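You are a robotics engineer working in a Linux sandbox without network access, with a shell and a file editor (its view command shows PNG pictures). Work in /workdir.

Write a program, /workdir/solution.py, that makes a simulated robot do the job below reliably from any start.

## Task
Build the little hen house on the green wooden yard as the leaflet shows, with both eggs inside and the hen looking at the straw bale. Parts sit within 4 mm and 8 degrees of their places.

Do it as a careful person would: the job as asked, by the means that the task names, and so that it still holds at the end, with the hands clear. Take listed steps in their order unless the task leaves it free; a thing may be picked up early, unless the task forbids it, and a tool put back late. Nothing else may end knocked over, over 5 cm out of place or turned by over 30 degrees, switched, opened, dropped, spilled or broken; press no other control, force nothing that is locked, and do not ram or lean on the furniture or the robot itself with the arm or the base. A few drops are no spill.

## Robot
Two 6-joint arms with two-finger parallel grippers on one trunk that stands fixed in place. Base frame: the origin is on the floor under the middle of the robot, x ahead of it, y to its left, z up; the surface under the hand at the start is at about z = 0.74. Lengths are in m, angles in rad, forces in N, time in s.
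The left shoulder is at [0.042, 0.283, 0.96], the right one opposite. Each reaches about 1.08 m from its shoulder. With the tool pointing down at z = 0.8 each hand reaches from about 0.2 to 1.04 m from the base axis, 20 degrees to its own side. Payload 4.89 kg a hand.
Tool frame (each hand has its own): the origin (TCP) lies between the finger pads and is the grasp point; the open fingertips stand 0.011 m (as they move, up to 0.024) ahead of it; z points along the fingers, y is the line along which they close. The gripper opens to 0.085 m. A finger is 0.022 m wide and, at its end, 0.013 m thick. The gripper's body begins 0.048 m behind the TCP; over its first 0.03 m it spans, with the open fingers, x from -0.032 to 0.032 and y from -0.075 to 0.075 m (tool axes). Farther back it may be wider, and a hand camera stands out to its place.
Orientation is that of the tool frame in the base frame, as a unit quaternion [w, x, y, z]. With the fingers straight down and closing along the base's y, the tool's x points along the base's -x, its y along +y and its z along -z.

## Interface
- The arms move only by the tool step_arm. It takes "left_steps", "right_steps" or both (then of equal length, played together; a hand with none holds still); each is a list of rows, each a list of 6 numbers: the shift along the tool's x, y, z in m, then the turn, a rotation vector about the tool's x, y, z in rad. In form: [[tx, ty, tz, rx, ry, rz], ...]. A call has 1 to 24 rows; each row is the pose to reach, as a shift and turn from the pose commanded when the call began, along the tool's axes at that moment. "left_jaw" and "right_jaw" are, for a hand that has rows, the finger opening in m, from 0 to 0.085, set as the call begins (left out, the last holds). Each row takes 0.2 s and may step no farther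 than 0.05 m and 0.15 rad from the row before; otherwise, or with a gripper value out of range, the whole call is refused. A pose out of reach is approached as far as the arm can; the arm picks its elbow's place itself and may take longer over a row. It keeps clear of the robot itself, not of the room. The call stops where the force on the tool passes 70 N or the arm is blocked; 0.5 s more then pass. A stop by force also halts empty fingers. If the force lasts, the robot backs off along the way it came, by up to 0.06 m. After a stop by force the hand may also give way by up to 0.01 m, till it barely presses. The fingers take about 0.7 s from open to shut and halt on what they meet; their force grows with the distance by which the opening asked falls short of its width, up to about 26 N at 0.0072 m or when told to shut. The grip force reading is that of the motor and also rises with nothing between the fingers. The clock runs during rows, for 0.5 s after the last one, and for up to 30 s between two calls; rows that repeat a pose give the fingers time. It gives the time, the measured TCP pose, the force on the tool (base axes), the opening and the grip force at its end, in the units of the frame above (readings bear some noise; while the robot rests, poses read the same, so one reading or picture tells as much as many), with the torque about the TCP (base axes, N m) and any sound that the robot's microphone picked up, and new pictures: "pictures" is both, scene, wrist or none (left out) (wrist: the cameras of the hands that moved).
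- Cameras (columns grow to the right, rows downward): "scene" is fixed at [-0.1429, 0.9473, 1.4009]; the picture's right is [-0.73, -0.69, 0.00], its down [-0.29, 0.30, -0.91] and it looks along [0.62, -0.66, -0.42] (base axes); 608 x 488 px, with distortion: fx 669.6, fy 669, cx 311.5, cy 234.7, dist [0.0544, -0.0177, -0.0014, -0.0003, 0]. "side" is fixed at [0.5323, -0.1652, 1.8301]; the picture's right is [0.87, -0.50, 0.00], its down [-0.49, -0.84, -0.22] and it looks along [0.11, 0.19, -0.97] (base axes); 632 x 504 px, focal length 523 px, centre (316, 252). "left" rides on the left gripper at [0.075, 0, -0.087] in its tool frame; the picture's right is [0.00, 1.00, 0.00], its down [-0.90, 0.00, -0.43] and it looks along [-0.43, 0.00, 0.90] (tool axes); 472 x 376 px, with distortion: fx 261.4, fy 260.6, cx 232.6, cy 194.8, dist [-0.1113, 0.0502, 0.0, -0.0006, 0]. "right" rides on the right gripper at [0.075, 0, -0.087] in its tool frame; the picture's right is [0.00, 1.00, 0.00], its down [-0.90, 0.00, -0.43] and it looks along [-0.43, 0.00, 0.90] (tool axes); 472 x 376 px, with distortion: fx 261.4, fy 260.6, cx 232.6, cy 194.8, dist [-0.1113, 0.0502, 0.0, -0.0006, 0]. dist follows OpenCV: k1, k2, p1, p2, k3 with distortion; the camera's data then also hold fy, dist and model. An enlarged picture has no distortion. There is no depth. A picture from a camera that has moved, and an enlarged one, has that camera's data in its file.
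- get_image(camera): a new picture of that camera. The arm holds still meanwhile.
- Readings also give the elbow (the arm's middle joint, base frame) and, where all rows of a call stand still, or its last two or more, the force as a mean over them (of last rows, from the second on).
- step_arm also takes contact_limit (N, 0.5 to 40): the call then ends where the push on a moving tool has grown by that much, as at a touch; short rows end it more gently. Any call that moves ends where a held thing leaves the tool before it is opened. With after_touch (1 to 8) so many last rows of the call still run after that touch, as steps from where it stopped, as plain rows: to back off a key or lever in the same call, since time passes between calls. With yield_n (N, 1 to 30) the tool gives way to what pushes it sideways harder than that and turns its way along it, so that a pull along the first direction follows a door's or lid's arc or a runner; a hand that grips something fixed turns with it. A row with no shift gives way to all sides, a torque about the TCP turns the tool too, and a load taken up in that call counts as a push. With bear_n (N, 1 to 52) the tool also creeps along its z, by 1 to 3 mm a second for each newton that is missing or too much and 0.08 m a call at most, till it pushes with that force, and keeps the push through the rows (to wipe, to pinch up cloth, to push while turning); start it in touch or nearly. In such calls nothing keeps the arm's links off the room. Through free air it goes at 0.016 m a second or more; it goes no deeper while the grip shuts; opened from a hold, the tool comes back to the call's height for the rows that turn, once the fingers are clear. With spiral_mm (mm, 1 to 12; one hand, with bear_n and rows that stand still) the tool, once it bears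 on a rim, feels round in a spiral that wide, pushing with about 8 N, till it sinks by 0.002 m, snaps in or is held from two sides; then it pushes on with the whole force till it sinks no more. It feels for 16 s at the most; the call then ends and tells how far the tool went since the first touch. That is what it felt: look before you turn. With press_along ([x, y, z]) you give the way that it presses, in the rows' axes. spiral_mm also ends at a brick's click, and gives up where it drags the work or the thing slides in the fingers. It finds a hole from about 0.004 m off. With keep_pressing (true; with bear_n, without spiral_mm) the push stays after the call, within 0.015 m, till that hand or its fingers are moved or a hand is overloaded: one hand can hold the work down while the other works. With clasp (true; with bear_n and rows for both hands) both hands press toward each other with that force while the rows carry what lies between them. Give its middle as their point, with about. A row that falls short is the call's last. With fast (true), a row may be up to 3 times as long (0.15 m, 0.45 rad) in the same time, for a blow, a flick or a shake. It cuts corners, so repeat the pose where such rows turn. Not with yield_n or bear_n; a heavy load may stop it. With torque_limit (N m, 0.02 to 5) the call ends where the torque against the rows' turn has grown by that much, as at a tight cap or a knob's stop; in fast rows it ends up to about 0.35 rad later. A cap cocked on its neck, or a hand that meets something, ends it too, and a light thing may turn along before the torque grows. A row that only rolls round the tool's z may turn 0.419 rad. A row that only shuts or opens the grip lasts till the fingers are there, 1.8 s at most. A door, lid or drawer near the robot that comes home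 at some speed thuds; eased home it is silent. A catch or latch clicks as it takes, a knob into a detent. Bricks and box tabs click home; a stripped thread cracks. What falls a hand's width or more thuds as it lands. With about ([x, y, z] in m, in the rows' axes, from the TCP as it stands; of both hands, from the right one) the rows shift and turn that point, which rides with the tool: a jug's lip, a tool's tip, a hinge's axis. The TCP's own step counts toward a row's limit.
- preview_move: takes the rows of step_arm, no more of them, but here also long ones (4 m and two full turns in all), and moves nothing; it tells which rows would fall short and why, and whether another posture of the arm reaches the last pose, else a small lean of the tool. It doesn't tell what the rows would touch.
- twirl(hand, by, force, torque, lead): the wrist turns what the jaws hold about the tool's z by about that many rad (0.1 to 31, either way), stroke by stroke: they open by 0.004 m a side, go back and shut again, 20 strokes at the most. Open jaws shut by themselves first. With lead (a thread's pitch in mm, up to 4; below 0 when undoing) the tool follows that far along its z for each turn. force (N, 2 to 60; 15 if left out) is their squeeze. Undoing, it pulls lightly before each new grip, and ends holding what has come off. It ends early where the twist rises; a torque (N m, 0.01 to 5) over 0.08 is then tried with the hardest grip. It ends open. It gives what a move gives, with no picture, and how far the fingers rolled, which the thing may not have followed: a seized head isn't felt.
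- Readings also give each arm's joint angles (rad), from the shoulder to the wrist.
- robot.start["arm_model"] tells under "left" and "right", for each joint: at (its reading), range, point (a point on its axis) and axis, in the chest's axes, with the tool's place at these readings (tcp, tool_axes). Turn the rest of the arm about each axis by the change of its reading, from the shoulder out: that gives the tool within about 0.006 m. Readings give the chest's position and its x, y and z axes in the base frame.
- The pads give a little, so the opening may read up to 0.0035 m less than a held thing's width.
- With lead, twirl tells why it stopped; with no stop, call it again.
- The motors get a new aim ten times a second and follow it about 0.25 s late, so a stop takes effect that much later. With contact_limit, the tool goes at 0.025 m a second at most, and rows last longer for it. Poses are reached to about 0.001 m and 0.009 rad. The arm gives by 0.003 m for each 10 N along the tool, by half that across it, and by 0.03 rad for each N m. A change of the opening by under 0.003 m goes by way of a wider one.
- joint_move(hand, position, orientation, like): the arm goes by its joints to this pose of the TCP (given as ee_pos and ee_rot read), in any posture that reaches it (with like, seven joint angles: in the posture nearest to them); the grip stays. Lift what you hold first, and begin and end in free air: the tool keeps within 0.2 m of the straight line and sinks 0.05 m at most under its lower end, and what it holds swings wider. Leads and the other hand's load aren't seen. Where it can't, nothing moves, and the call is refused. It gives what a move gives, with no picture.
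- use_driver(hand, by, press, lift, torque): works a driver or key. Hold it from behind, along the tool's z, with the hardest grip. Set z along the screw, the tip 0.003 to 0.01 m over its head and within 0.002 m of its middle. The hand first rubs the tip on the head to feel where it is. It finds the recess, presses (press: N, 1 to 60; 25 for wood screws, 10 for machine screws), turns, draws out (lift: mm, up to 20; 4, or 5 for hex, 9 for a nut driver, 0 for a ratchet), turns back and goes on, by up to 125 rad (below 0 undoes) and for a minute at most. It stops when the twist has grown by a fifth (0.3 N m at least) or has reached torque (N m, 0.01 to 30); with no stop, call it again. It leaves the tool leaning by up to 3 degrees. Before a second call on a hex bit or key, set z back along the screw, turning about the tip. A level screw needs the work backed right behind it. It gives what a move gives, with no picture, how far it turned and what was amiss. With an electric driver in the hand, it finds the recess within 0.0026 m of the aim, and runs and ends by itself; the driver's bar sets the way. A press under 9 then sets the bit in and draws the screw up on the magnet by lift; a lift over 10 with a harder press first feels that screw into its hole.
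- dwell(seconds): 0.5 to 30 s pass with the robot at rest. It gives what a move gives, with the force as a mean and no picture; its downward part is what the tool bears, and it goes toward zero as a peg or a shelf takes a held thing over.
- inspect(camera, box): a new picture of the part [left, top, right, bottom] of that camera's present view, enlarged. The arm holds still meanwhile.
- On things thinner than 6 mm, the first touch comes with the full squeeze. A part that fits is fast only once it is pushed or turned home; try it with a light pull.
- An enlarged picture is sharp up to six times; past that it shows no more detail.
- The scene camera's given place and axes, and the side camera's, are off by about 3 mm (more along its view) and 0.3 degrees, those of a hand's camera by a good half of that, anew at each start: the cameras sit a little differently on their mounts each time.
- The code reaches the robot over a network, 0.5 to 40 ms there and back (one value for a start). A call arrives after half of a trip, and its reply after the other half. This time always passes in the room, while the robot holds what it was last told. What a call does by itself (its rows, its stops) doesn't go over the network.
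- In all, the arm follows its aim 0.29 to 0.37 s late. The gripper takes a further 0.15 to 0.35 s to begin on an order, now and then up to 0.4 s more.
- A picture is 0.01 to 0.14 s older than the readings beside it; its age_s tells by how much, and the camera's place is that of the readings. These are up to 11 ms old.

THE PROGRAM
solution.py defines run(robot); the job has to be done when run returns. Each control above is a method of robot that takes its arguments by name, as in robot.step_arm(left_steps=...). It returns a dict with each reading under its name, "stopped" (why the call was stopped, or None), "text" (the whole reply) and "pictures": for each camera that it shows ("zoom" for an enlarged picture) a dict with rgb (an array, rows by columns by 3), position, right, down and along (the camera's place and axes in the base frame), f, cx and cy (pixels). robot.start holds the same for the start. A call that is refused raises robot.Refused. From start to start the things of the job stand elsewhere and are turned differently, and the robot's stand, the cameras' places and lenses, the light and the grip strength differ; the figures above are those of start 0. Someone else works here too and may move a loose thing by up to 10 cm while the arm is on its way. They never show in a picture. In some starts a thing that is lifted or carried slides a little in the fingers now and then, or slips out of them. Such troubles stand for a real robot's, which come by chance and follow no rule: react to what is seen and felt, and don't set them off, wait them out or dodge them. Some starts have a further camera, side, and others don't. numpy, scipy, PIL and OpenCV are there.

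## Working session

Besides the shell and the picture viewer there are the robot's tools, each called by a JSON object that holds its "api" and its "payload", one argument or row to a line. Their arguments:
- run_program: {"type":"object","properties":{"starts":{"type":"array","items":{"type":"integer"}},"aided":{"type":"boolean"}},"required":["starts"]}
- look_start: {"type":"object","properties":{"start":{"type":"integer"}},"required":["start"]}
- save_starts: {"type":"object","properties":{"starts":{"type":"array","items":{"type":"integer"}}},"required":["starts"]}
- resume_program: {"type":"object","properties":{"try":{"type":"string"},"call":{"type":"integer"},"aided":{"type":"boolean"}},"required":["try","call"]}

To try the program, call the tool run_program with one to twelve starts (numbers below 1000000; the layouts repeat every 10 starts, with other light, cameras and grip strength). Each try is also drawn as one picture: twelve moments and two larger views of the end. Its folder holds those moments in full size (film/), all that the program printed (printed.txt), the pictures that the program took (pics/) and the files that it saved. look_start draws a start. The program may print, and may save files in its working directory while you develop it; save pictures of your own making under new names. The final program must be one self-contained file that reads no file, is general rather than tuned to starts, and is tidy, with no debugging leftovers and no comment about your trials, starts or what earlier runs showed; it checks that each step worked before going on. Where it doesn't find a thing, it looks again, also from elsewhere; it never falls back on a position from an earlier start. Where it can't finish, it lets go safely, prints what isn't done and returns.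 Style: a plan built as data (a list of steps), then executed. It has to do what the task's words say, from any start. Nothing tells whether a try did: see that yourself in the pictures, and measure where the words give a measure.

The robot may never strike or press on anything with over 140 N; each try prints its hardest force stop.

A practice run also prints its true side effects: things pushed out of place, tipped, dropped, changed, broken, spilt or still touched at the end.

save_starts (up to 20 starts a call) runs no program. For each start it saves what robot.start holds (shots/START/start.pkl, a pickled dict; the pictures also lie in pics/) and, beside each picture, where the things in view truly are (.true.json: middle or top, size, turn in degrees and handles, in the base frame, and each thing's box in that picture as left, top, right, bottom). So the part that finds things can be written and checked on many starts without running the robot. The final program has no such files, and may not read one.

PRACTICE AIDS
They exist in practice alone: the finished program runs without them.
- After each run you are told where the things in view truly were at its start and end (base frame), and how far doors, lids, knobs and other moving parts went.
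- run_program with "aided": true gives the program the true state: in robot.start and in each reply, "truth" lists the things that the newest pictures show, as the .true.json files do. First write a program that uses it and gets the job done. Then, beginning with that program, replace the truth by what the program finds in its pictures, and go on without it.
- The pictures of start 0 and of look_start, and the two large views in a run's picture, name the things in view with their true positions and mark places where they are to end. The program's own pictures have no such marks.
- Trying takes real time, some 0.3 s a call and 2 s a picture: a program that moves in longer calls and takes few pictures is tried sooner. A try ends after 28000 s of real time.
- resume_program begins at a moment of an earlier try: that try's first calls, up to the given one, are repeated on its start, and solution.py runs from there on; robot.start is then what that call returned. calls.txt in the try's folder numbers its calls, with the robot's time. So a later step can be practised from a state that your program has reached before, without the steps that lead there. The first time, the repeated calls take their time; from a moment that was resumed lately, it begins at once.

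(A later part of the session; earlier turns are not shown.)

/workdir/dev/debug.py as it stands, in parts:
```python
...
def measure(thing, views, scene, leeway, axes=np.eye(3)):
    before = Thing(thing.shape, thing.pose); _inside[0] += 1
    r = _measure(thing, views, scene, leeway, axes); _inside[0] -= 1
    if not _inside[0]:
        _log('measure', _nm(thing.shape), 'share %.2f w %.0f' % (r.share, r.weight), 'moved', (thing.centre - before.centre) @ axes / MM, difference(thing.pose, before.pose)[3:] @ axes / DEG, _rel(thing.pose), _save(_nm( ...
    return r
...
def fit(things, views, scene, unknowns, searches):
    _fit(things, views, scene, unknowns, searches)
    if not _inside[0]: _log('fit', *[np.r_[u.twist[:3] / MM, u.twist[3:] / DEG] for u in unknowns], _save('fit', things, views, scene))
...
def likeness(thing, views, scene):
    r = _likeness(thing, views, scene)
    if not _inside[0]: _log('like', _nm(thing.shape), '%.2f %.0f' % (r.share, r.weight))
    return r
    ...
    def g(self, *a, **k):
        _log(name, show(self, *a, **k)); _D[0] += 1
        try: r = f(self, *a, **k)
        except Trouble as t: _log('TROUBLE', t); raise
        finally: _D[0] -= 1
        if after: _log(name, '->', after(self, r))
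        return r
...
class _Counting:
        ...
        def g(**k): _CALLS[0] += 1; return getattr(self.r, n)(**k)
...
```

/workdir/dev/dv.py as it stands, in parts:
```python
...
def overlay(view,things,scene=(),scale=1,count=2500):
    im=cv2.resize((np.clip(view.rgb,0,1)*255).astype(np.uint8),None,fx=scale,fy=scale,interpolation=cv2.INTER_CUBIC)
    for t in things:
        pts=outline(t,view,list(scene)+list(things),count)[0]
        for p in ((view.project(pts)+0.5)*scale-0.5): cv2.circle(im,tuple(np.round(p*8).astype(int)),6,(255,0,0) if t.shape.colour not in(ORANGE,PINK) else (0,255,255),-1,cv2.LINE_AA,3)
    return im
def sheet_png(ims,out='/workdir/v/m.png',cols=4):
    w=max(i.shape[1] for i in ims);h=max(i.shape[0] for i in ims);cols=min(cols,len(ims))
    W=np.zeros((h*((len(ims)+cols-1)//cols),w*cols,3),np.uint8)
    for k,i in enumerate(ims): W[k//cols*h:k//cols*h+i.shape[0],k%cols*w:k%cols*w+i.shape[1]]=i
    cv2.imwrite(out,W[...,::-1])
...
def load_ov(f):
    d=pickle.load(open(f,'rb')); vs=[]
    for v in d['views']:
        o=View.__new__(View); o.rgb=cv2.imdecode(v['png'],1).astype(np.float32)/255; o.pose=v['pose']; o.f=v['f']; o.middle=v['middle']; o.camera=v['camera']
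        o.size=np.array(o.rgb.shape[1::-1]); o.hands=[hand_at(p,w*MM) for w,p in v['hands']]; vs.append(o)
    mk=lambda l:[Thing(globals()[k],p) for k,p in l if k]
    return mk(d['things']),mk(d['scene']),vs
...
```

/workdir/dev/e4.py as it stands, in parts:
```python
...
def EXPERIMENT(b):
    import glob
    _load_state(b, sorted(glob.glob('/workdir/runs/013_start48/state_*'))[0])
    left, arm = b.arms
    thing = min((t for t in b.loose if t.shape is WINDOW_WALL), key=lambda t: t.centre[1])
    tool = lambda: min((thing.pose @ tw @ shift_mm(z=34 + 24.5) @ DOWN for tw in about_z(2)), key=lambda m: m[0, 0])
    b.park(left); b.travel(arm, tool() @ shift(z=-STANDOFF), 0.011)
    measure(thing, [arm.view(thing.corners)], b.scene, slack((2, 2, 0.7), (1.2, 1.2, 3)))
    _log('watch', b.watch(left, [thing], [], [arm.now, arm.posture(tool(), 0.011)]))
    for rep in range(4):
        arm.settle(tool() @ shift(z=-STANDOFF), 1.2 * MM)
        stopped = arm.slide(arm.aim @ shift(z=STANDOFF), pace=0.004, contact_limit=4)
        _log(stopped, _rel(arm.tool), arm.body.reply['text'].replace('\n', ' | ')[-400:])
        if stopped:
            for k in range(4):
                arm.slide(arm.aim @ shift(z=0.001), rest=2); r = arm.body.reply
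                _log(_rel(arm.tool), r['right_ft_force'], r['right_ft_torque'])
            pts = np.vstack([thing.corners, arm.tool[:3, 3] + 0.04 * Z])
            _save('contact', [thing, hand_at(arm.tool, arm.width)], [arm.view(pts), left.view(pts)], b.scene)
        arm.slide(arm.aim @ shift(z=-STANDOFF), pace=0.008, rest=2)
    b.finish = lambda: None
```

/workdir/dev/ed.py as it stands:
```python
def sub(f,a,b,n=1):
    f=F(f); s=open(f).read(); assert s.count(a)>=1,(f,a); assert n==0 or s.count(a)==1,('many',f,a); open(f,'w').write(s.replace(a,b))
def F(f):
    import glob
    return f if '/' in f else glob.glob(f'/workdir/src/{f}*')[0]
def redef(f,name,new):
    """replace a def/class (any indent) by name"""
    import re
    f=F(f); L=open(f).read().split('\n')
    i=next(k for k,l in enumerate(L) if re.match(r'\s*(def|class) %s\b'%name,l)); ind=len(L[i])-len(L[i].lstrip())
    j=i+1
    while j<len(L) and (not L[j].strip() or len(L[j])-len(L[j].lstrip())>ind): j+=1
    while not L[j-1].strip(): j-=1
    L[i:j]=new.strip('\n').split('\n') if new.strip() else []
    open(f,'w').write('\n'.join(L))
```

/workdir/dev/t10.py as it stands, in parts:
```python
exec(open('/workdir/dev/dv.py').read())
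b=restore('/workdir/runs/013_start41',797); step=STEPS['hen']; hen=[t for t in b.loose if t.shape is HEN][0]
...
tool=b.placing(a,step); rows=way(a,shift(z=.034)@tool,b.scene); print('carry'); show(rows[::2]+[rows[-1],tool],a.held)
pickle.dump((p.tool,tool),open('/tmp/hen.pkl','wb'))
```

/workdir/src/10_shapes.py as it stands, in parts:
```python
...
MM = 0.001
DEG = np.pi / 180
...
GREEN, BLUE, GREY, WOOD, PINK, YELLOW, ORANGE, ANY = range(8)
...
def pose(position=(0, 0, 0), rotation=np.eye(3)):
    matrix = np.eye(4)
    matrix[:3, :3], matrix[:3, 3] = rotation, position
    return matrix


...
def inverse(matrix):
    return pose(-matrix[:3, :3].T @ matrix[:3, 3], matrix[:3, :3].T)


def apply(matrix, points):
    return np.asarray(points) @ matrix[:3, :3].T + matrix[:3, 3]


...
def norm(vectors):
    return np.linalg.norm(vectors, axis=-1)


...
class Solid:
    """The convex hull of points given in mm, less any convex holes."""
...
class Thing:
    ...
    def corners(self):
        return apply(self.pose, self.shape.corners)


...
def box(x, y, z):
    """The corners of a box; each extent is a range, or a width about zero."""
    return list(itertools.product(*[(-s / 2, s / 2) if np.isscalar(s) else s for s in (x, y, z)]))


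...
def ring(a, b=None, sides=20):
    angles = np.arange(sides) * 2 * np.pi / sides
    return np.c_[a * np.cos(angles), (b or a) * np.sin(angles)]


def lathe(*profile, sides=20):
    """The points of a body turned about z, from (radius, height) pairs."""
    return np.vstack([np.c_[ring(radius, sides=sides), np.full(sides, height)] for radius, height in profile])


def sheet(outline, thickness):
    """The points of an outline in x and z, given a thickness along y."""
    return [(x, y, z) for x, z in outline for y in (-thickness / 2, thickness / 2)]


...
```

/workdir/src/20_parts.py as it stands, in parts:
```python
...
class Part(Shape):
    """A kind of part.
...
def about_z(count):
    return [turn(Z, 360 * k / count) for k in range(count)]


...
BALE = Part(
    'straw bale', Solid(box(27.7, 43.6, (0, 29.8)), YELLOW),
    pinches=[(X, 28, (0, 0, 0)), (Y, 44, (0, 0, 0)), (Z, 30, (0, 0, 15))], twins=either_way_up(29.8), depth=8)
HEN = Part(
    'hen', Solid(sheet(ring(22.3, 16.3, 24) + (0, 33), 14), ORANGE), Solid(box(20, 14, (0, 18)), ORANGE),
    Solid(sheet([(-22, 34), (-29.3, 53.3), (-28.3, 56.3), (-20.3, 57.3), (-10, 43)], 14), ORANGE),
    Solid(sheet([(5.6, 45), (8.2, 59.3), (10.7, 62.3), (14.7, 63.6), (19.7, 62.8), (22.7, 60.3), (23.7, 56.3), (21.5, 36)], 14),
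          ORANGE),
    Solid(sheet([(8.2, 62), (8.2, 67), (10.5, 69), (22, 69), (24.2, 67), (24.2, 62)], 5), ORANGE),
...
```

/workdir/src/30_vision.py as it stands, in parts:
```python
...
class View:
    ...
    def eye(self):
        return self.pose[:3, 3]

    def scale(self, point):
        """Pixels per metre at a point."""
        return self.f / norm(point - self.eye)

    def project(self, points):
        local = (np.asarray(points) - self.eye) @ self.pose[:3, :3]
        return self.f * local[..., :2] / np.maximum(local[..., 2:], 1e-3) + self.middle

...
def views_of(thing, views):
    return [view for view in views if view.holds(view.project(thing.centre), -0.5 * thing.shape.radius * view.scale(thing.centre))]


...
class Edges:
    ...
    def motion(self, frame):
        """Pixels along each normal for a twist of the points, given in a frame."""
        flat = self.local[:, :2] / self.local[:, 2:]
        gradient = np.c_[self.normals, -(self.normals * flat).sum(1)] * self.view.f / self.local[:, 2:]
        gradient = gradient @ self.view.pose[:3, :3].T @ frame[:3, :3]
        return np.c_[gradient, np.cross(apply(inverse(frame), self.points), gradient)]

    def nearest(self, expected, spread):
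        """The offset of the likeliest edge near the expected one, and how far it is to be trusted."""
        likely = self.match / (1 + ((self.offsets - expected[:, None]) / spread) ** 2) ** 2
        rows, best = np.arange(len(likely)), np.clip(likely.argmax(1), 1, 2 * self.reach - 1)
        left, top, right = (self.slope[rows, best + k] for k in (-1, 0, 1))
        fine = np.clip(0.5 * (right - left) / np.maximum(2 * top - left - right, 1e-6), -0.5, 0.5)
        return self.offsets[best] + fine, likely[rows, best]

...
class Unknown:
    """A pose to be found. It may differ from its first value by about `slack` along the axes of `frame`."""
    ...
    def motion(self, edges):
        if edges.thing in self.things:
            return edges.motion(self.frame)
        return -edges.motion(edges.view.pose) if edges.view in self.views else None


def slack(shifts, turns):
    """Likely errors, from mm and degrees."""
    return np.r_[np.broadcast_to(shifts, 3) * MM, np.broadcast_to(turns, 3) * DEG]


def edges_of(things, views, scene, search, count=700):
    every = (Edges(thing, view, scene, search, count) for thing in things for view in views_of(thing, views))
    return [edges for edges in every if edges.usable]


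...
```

```bash
cd /workdir; cat > /tmp/a.py <<'E'
exec(open('/workdir/dev/dv.py').read())
exec(open('/workdir/dev/ed.py').read())
def make(p):
    foot,fw,ft,a,b,cz,t=p[:7]; tl=np.reshape(p[7:17],(5,2)); hd=np.reshape(p[17:33],(8,2)); c0,c1,c2,c3,ct=p[33:38]; k0,k1,k2,k3=p[38:42]
    return Part('hen', Solid(sheet(ring(a, b, 24) + (0, cz), t), ORANGE), Solid(box(fw, ft, (foot, 19)), ORANGE),
    Solid(sheet(tl, t), ORANGE), Solid(sheet(hd, t),ORANGE),
    Solid(sheet([(c0, 62), (c0, c2), (c0+2.3, c3), (c1-2.2, c3), (c1, c2), (c1, 62)], ct), ORANGE),
    Solid(sheet([(23, k0), (23, k1), (k2, k3)], 5), YELLOW),pinches=[], twins=about_z(1), depth=14)
p=np.array([0,20,14,22.3,16.3,33,14, -22,34,-29.3,53.3,-28.3,56.3,-20.3,57.3,-10,43, 5.6,45,8.2,59.3,10.7,62.3,14.7,63.6,19.7,62.8,22.7,60.3,23.7,56.3,21.5,36, 8.2,24.2,67,69,5, 51.7,58,31,54.5],float)
cases=[load_ov('runs/013_start'+f+'.pkl') for f in ['50/ov/201_r_hen','50/ov/198_r_hen','50/ov/234_hen','50/ov/262_hen','46/ov/146_hen','48/ov/194_hen','48/ov/216_hen','50/ov/212_hen','46/ov/124_hen','50/ov/213_hen','46/ov/125_hen','41/ov/152_hen']]
cases=[(th[0].pose,[s for s in sc if s.shape is not HEN and norm(s.centre-th[0].centre)<0.25],views_of(th[0],vs)) for th,sc,vs in cases]
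# Gauss-Newton on shape parameters: outline points' offsets against the change of the model's surface
for it in range(6):
    part=make(p); N=np.eye(len(p))/0.7**2*1.0; r=np.zeros(len(p)); sh=[]; new=[]
    parts=[make(p+0.2*np.eye(len(p))[k]) for k in range(len(p))]
    for m,sc,vs in cases:
        t=Thing(part,m); fit([t],vs,sc,[Unknown(pose(t.centre),slack(2,3),[t])],(1.5,0.7)); new.append((t.pose,sc,vs)); sh.append(likeness(t,vs,sc).share)
        rows=[];offs=[];ws=[]
        for e in edges_of([t],vs,sc,2.5*MM):
            off,w=e.nearest(np.zeros(len(e.points)),1.0*MM*e.scale); loc=apply(inverse(t.pose),e.points); mo=e.motion(t.pose)
            # displacement of each edge point = that of the nearest point on the changed wire
            J=np.zeros((len(loc),len(p)))
            E0=np.concatenate([s.edges for s in part.solids]); own=np.concatenate([[i]*len(s.edges) for i,s in enumerate(part.solids)])
            d=E0[:,1]-E0[:,0]; u=np.clip(np.einsum('pek,ek->pe',loc[:,None]-E0[:,0],d)/(d**2).sum(1),0,1); k=norm(E0[:,0]+u[...,None]*d-loc[:,None]).argmin(1); u=u[np.arange(len(loc)),k]
            for j,q in enumerate(parts):
                mv=np.zeros_like(E0)
                for i,s in enumerate(q.solids):
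                    P=E0[own==i].reshape(-1,3); mv[own==i]=(s.corners[norm(P[:,None]-s.corners).argmin(1)]-P).reshape(-1,2,3)
                mv[norm(mv)>0.3*MM]=0
                J[:,j]=((mv[k,0]*(1-u[:,None])+mv[k,1]*u[:,None])*mo[:,:3]).sum(1)/0.2
            rows.append(np.c_[J,mo*np.r_[[MM]*3,[DEG]*3]]/e.scale/MM); offs.append(off/e.scale/MM); ws.append(w/(1+len(w)/100)/0.3**2)
        A,o,w=np.vstack(rows),np.concatenate(offs),np.concatenate(ws); H=(A.T*w)@A; g=(A.T*w)@o; n=len(p); H[n:,n:]+=np.eye(6)*0.1; K=H[:n,n:]@np.linalg.inv(H[n:,n:])
        N+=H[:n,:n]-K@H[n:,:n]; r+=g[:n]-K@g[n:]
    cases=new; print(np.mean(sh).round(3),np.round(sh,2)); p=p+np.linalg.solve(N,r)
print(p.round(1).tolist()); pickle.dump((p,[c[0] for c in cases]),open('/tmp/hen.pkl','wb'))
part=make(p); ims=[]
for m,sc,vs in [cases[0],cases[2],cases[9]]:
    th=[Thing(part,m)]
    for v in vs[:3]:
        s=3; im=overlay(v,th,sc,scale=s,count=500); c=(v.project(th[0].centre)*s).astype(int); r=int(th[0].shape.radius*v.scale(th[0].centre)*s*0.9)
        im=cv2.getRectSubPix(im,(2*r,2*r),tuple(map(float,c))); ims.append(cv2.resize(im,(400,400),interpolation=cv2.INTER_AREA))
sheet_png(ims[:8])
E
time python3 /tmp/a.py
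```

```text
0.478 [0.47 0.57 0.38 0.37 0.43 0.51 0.42 0.56 0.56 0.47 0.48 0.53]
0.503 [0.56 0.59 0.43 0.38 0.42 0.51 0.44 0.56 0.63 0.5  0.5  0.53]
0.531 [0.62 0.61 0.42 0.42 0.48 0.53 0.45 0.58 0.63 0.55 0.53 0.56]
0.534 [0.62 0.62 0.44 0.41 0.48 0.52 0.46 0.57 0.63 0.57 0.54 0.55]
0.549 [0.63 0.6  0.44 0.45 0.5  0.56 0.49 0.59 0.64 0.57 0.55 0.58]
0.548 [0.63 0.61 0.47 0.45 0.5  0.54 0.5  0.57 0.64 0.57 0.55 0.54]
[1.1, 18.7, 13.8, 22.5, 16.5, 32.9, 12.8, -22.6, 34.5, -29.7, 53.9, -29.1, 56.3, -20.3, 57.2, -10.4, 42.2, 5.8, 44.8, 7.7, 57.3, 10.4, 62.2, 14.8, 63.9, 19.6, 62.2, 23.6, 59.6, 22.9, 56.3, 20.9, 38.7, 8.3, 24.4, 66.5, 68.9, 4.1, 53.8, 58.8, 31.4, 55.4]
real	0m30.184s
user	0m30.128s
sys	0m0.403s
```

View /workdir/v/m.png

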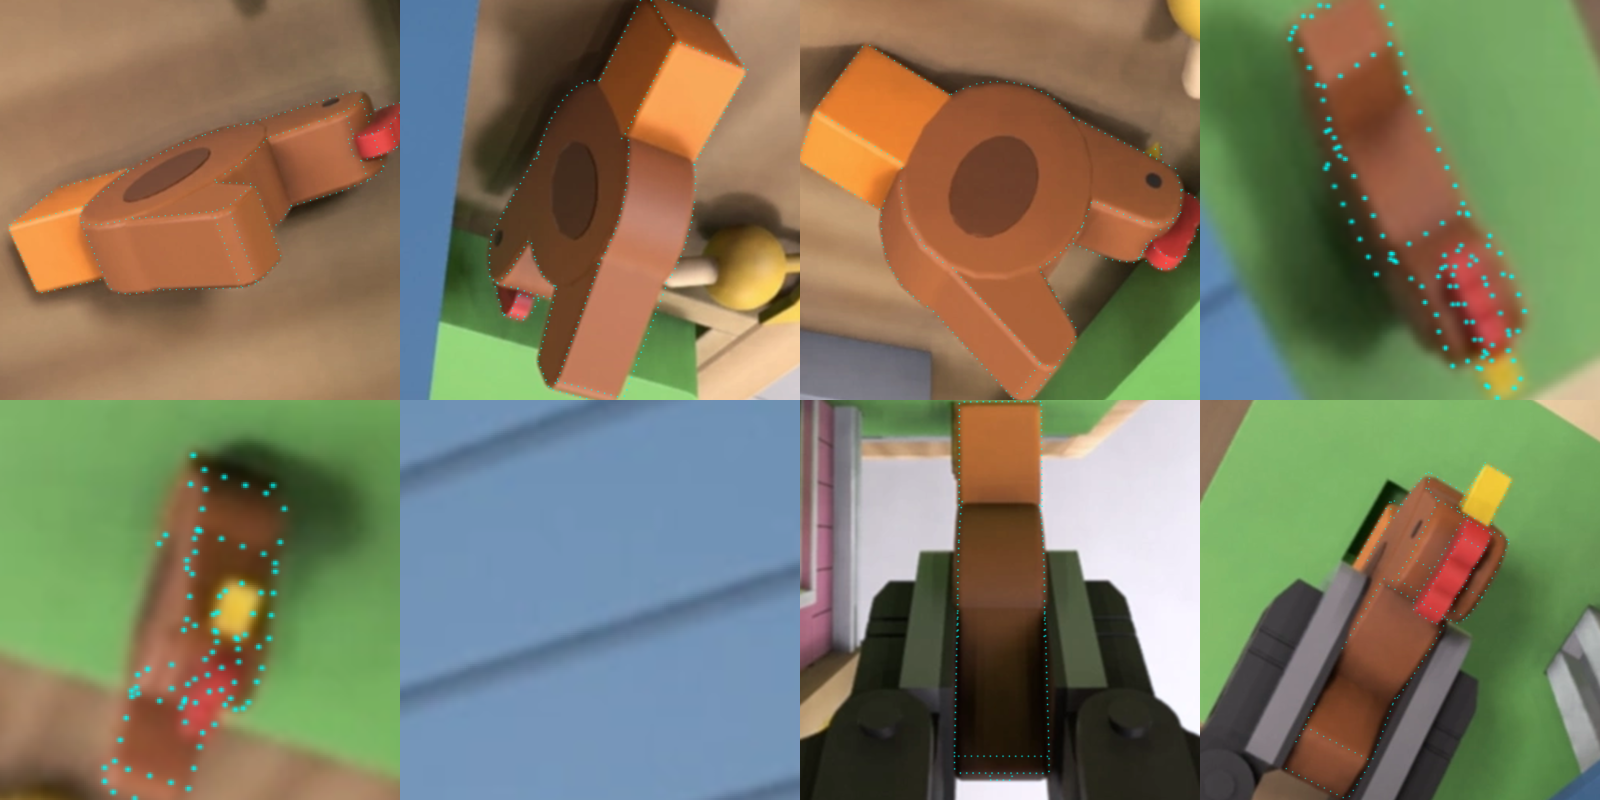

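```bash
cd /workdir; cat > /tmp/a.py <<'E'
exec(open('/workdir/dev/dv.py').read())
def cushion(L,W,H,r,n):
    ball=lathe(*[(r*np.cos(a)+1e-9,r*np.sin(a)) for a in np.linspace(-90,90,2*n+1)*DEG],sides=4*n)
    return np.vstack([ball+c for c in box(L-2*r,W-2*r,(r,H-r))])
fs=['50/ov/094_straw_bale','50/ov/096_straw_bale','50/ov/098_straw_bale','50/ov/100_straw_bale','50/ov/150_straw_bale','46/ov/103_straw_bale','46/ov/121_straw_bale','50/ov/126_r_straw_bale','50/ov/152_straw_bale','44/ov/024_r_straw_bale','50/ov/174_straw_bale']
cases=[load_ov('runs/013_start'+f+'.pkl') for f in fs]
for L,W,H,r,n in [(28,44,30,1.5,3),(28,44,30,2,3),(28,44,30,2.5,3),(28,44,30,3,3),(28,44,30,2,2),(28,44,30,2,1),(28,44,29,2,3),(28,44,28,2,3)]:
    part=Part('b',Solid(cushion(L,W,H,r,n),YELLOW),twins=[],depth=8); out=[]; sh=[]
    for th,sc,vs in cases:
        sc=[s for s in sc if s.shape is not BALE]; t=Thing(part,th[0].pose)
        s=measure(t,vs,sc,slack(1.5,3)); sh.append(s.share); m=inverse(sc[0].pose)@t.pose
        out.append('%.1f'%(np.arcsin(m[2,0])/DEG)+('' if len(out)<7 else '/%.1f'%(apply(m,part.centre)[2]/MM)))
    print(L,W,H,r,n,len(part.solids[0].normals),np.mean(sh).round(3),' '.join(out))
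E
time python3 /tmp/a.py
```

```text
28 44 30 1.5 3 114 0.64 -2.7 4.7 -2.6 2.9 -0.1 -1.3 -0.6 0.2/-10.7 0.7/6.8 -0.7/-11.3 -2.0/6.1
28 44 30 2 3 114 0.691 0.5 5.3 0.5 2.7 -0.5 1.3 2.1 0.2/-10.5 0.4/7.1 -0.2/-10.8 -1.4/6.9
28 44 30 2.5 3 114 0.689 2.6 4.3 2.9 3.5 -1.4 4.2 4.3 0.0/-10.5 0.2/7.4 0.3/-10.8 -1.6/7.1
28 44 30 3 3 114 0.624 4.9 3.6 5.6 3.6 -1.5 4.5 3.8 -0.6/-10.7 -0.0/7.7 0.5/-10.4 -0.2/7.5
28 44 30 2 2 62 0.587 0.0 2.8 -0.5 2.3 0.0 -0.1 2.4 0.0/-10.5 2.4/6.8 -0.0/-10.8 0.5/6.5
28 44 30 2 1 26 0.472 -2.9 4.1 -2.6 3.6 -0.8 1.1 3.7 -0.4/-10.9 0.4/7.5 0.0/-10.5 1.4/8.3
28 44 29 2 3 114 0.666 4.4 3.8 4.4 3.6 -2.3 5.7 4.3 0.1/-10.5 0.3/7.5 0.3/-10.7 -2.0/7.1
28 44 28 2 3 114 0.601 3.5 4.4 1.5 3.6 -1.0 2.4 2.3 -1.1/-11.1 0.4/8.0 0.6/-10.5 0.2/7.2
real	0m20.944s
user	0m29.937s
sys	0m0.195s
```

```bash
cd /workdir; grep -v "like" runs/013_start48/log.txt | grep -A7 "follow_yard" | grep "follow_yard\|YARD\|fit \[\|TROUBLE" | tail -22 | sed 's/  */ /g' | cut -c1-170; grep -B6 -m1 "has moved" runs/013_start42/log.txt | sed 's/  */ /g' | cut -c1-150; grep -h -A12 "======== hen" runs/013_start41/log.txt | grep "pick_up\|insert\|TROUBLE" | cut -c1-120 | head -5
```

```text
4549/1301 fit [ 0.11 0.1 0.06 -0. -0. 0.02] ov/347_fit
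4914/1434 follow_yard 
4940/1439 fit [-0.11 -0.09 0.04 -0. 0. -0.01] ov/375_fit
5368/1580 follow_yard 
5393/1585 fit [-0.07 0.01 0.06 -0. 0. -0. ] ov/400_fit
5574/1661 follow_yard 
5605/1666 fit [0.63 0.17 0.08 0. 0. 0.1 ] ov/415_fit
5620/1668 rated [('YARD', -662, 0.24), ('YARD', -1610, 0.09), ('YARD', -1657, 0.05), ('YARD', -1728, 0.06)] [-0.5 -0. 0.5] tilt 5.5 yaw 0.0 ov/416_r_YARD
5635/1670 rated [('YARD', -614, 0.22), ('YARD', -1483, 0.05), ('YARD', -1508, 0.04), ('YARD', -1542, 0.03)] [-1. 0.4 -0.2] tilt 5.5 yaw 0.1 ov/417_r_YARD
5649/1672 rated [('YARD', -540, 0.25), ('YARD', -1373, 0.12), ('YARD', -1531, 0.06), ('YARD', -1695, 0.07)] [-0.8 -0.6 1.1] tilt 5.5 yaw -0.1 ov/418_r_YARD
5672/1675 fit [-0.17 -0.06 -0.01 0. -0. -0.04] ov/419_fit
5672/1675 TROUBLE the yard isn't to be seen
5672/1675 TROUBLE the yard isn't to be seen
5672/1676 follow_yard 
5688/1679 fit [-1.01 0.78 -0.03 0. -0. -0.32] ov/420_fit
5702/1681 rated [('YARD', -607, 0.25), ('YARD', -1627, 0.09), ('YARD', -1631, 0.05), ('YARD', -1739, 0.06)] [ 0.4 -0.1 2.6] tilt 50.7 yaw 0.4 ov/421_r_YARD
5702/1681 fit [0. 0. 0. 0. 0. 0.] 
5702/1681 TROUBLE the yard isn't to be seen
5702/1681 TROUBLE the yard isn't to be seen
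5720/1681 follow_yard 
5720/1681 TROUBLE the left hand has no free way
5720/1681 TROUBLE the left hand has no free way
1110/ 228 measure ceiling frame share 0.56 w 506 moved [-0.34 0.18 -0.64] [ 0.14 0.32 -0. ] [ -0.1 0.2 110.3] tilt 0.2 yaw -0.3 ov/077_ceiling_frame
1110/ 230 fit [ 0.08 0.09 -0.18 0.08 -0.02 -0.05] [-0.23 0.14 -0.04 0.01 0.07 -1.12] [-0.04 -0.02 -0.04 -0.25 0.13 -0.19] [-0.1 0.11 0.31 0.09 0.02 0.
1110/ 230 like YARD 0.61 385
1110/ 230 like post 0.32 -6
1110/ 230 like post 0.58 85
1110/ 230 like post 0.12 -58
1110/ 230 TROUBLE the place for the ceiling frame has moved
1832/ 438  pick_up right cost 106(24) w 14 tip [ 1.  0. 34.] lean 59>-90 cam 90
1885/ 439  pick_up -> width 14.1
1904/ 442  insert lean 59>91 cam -92
```

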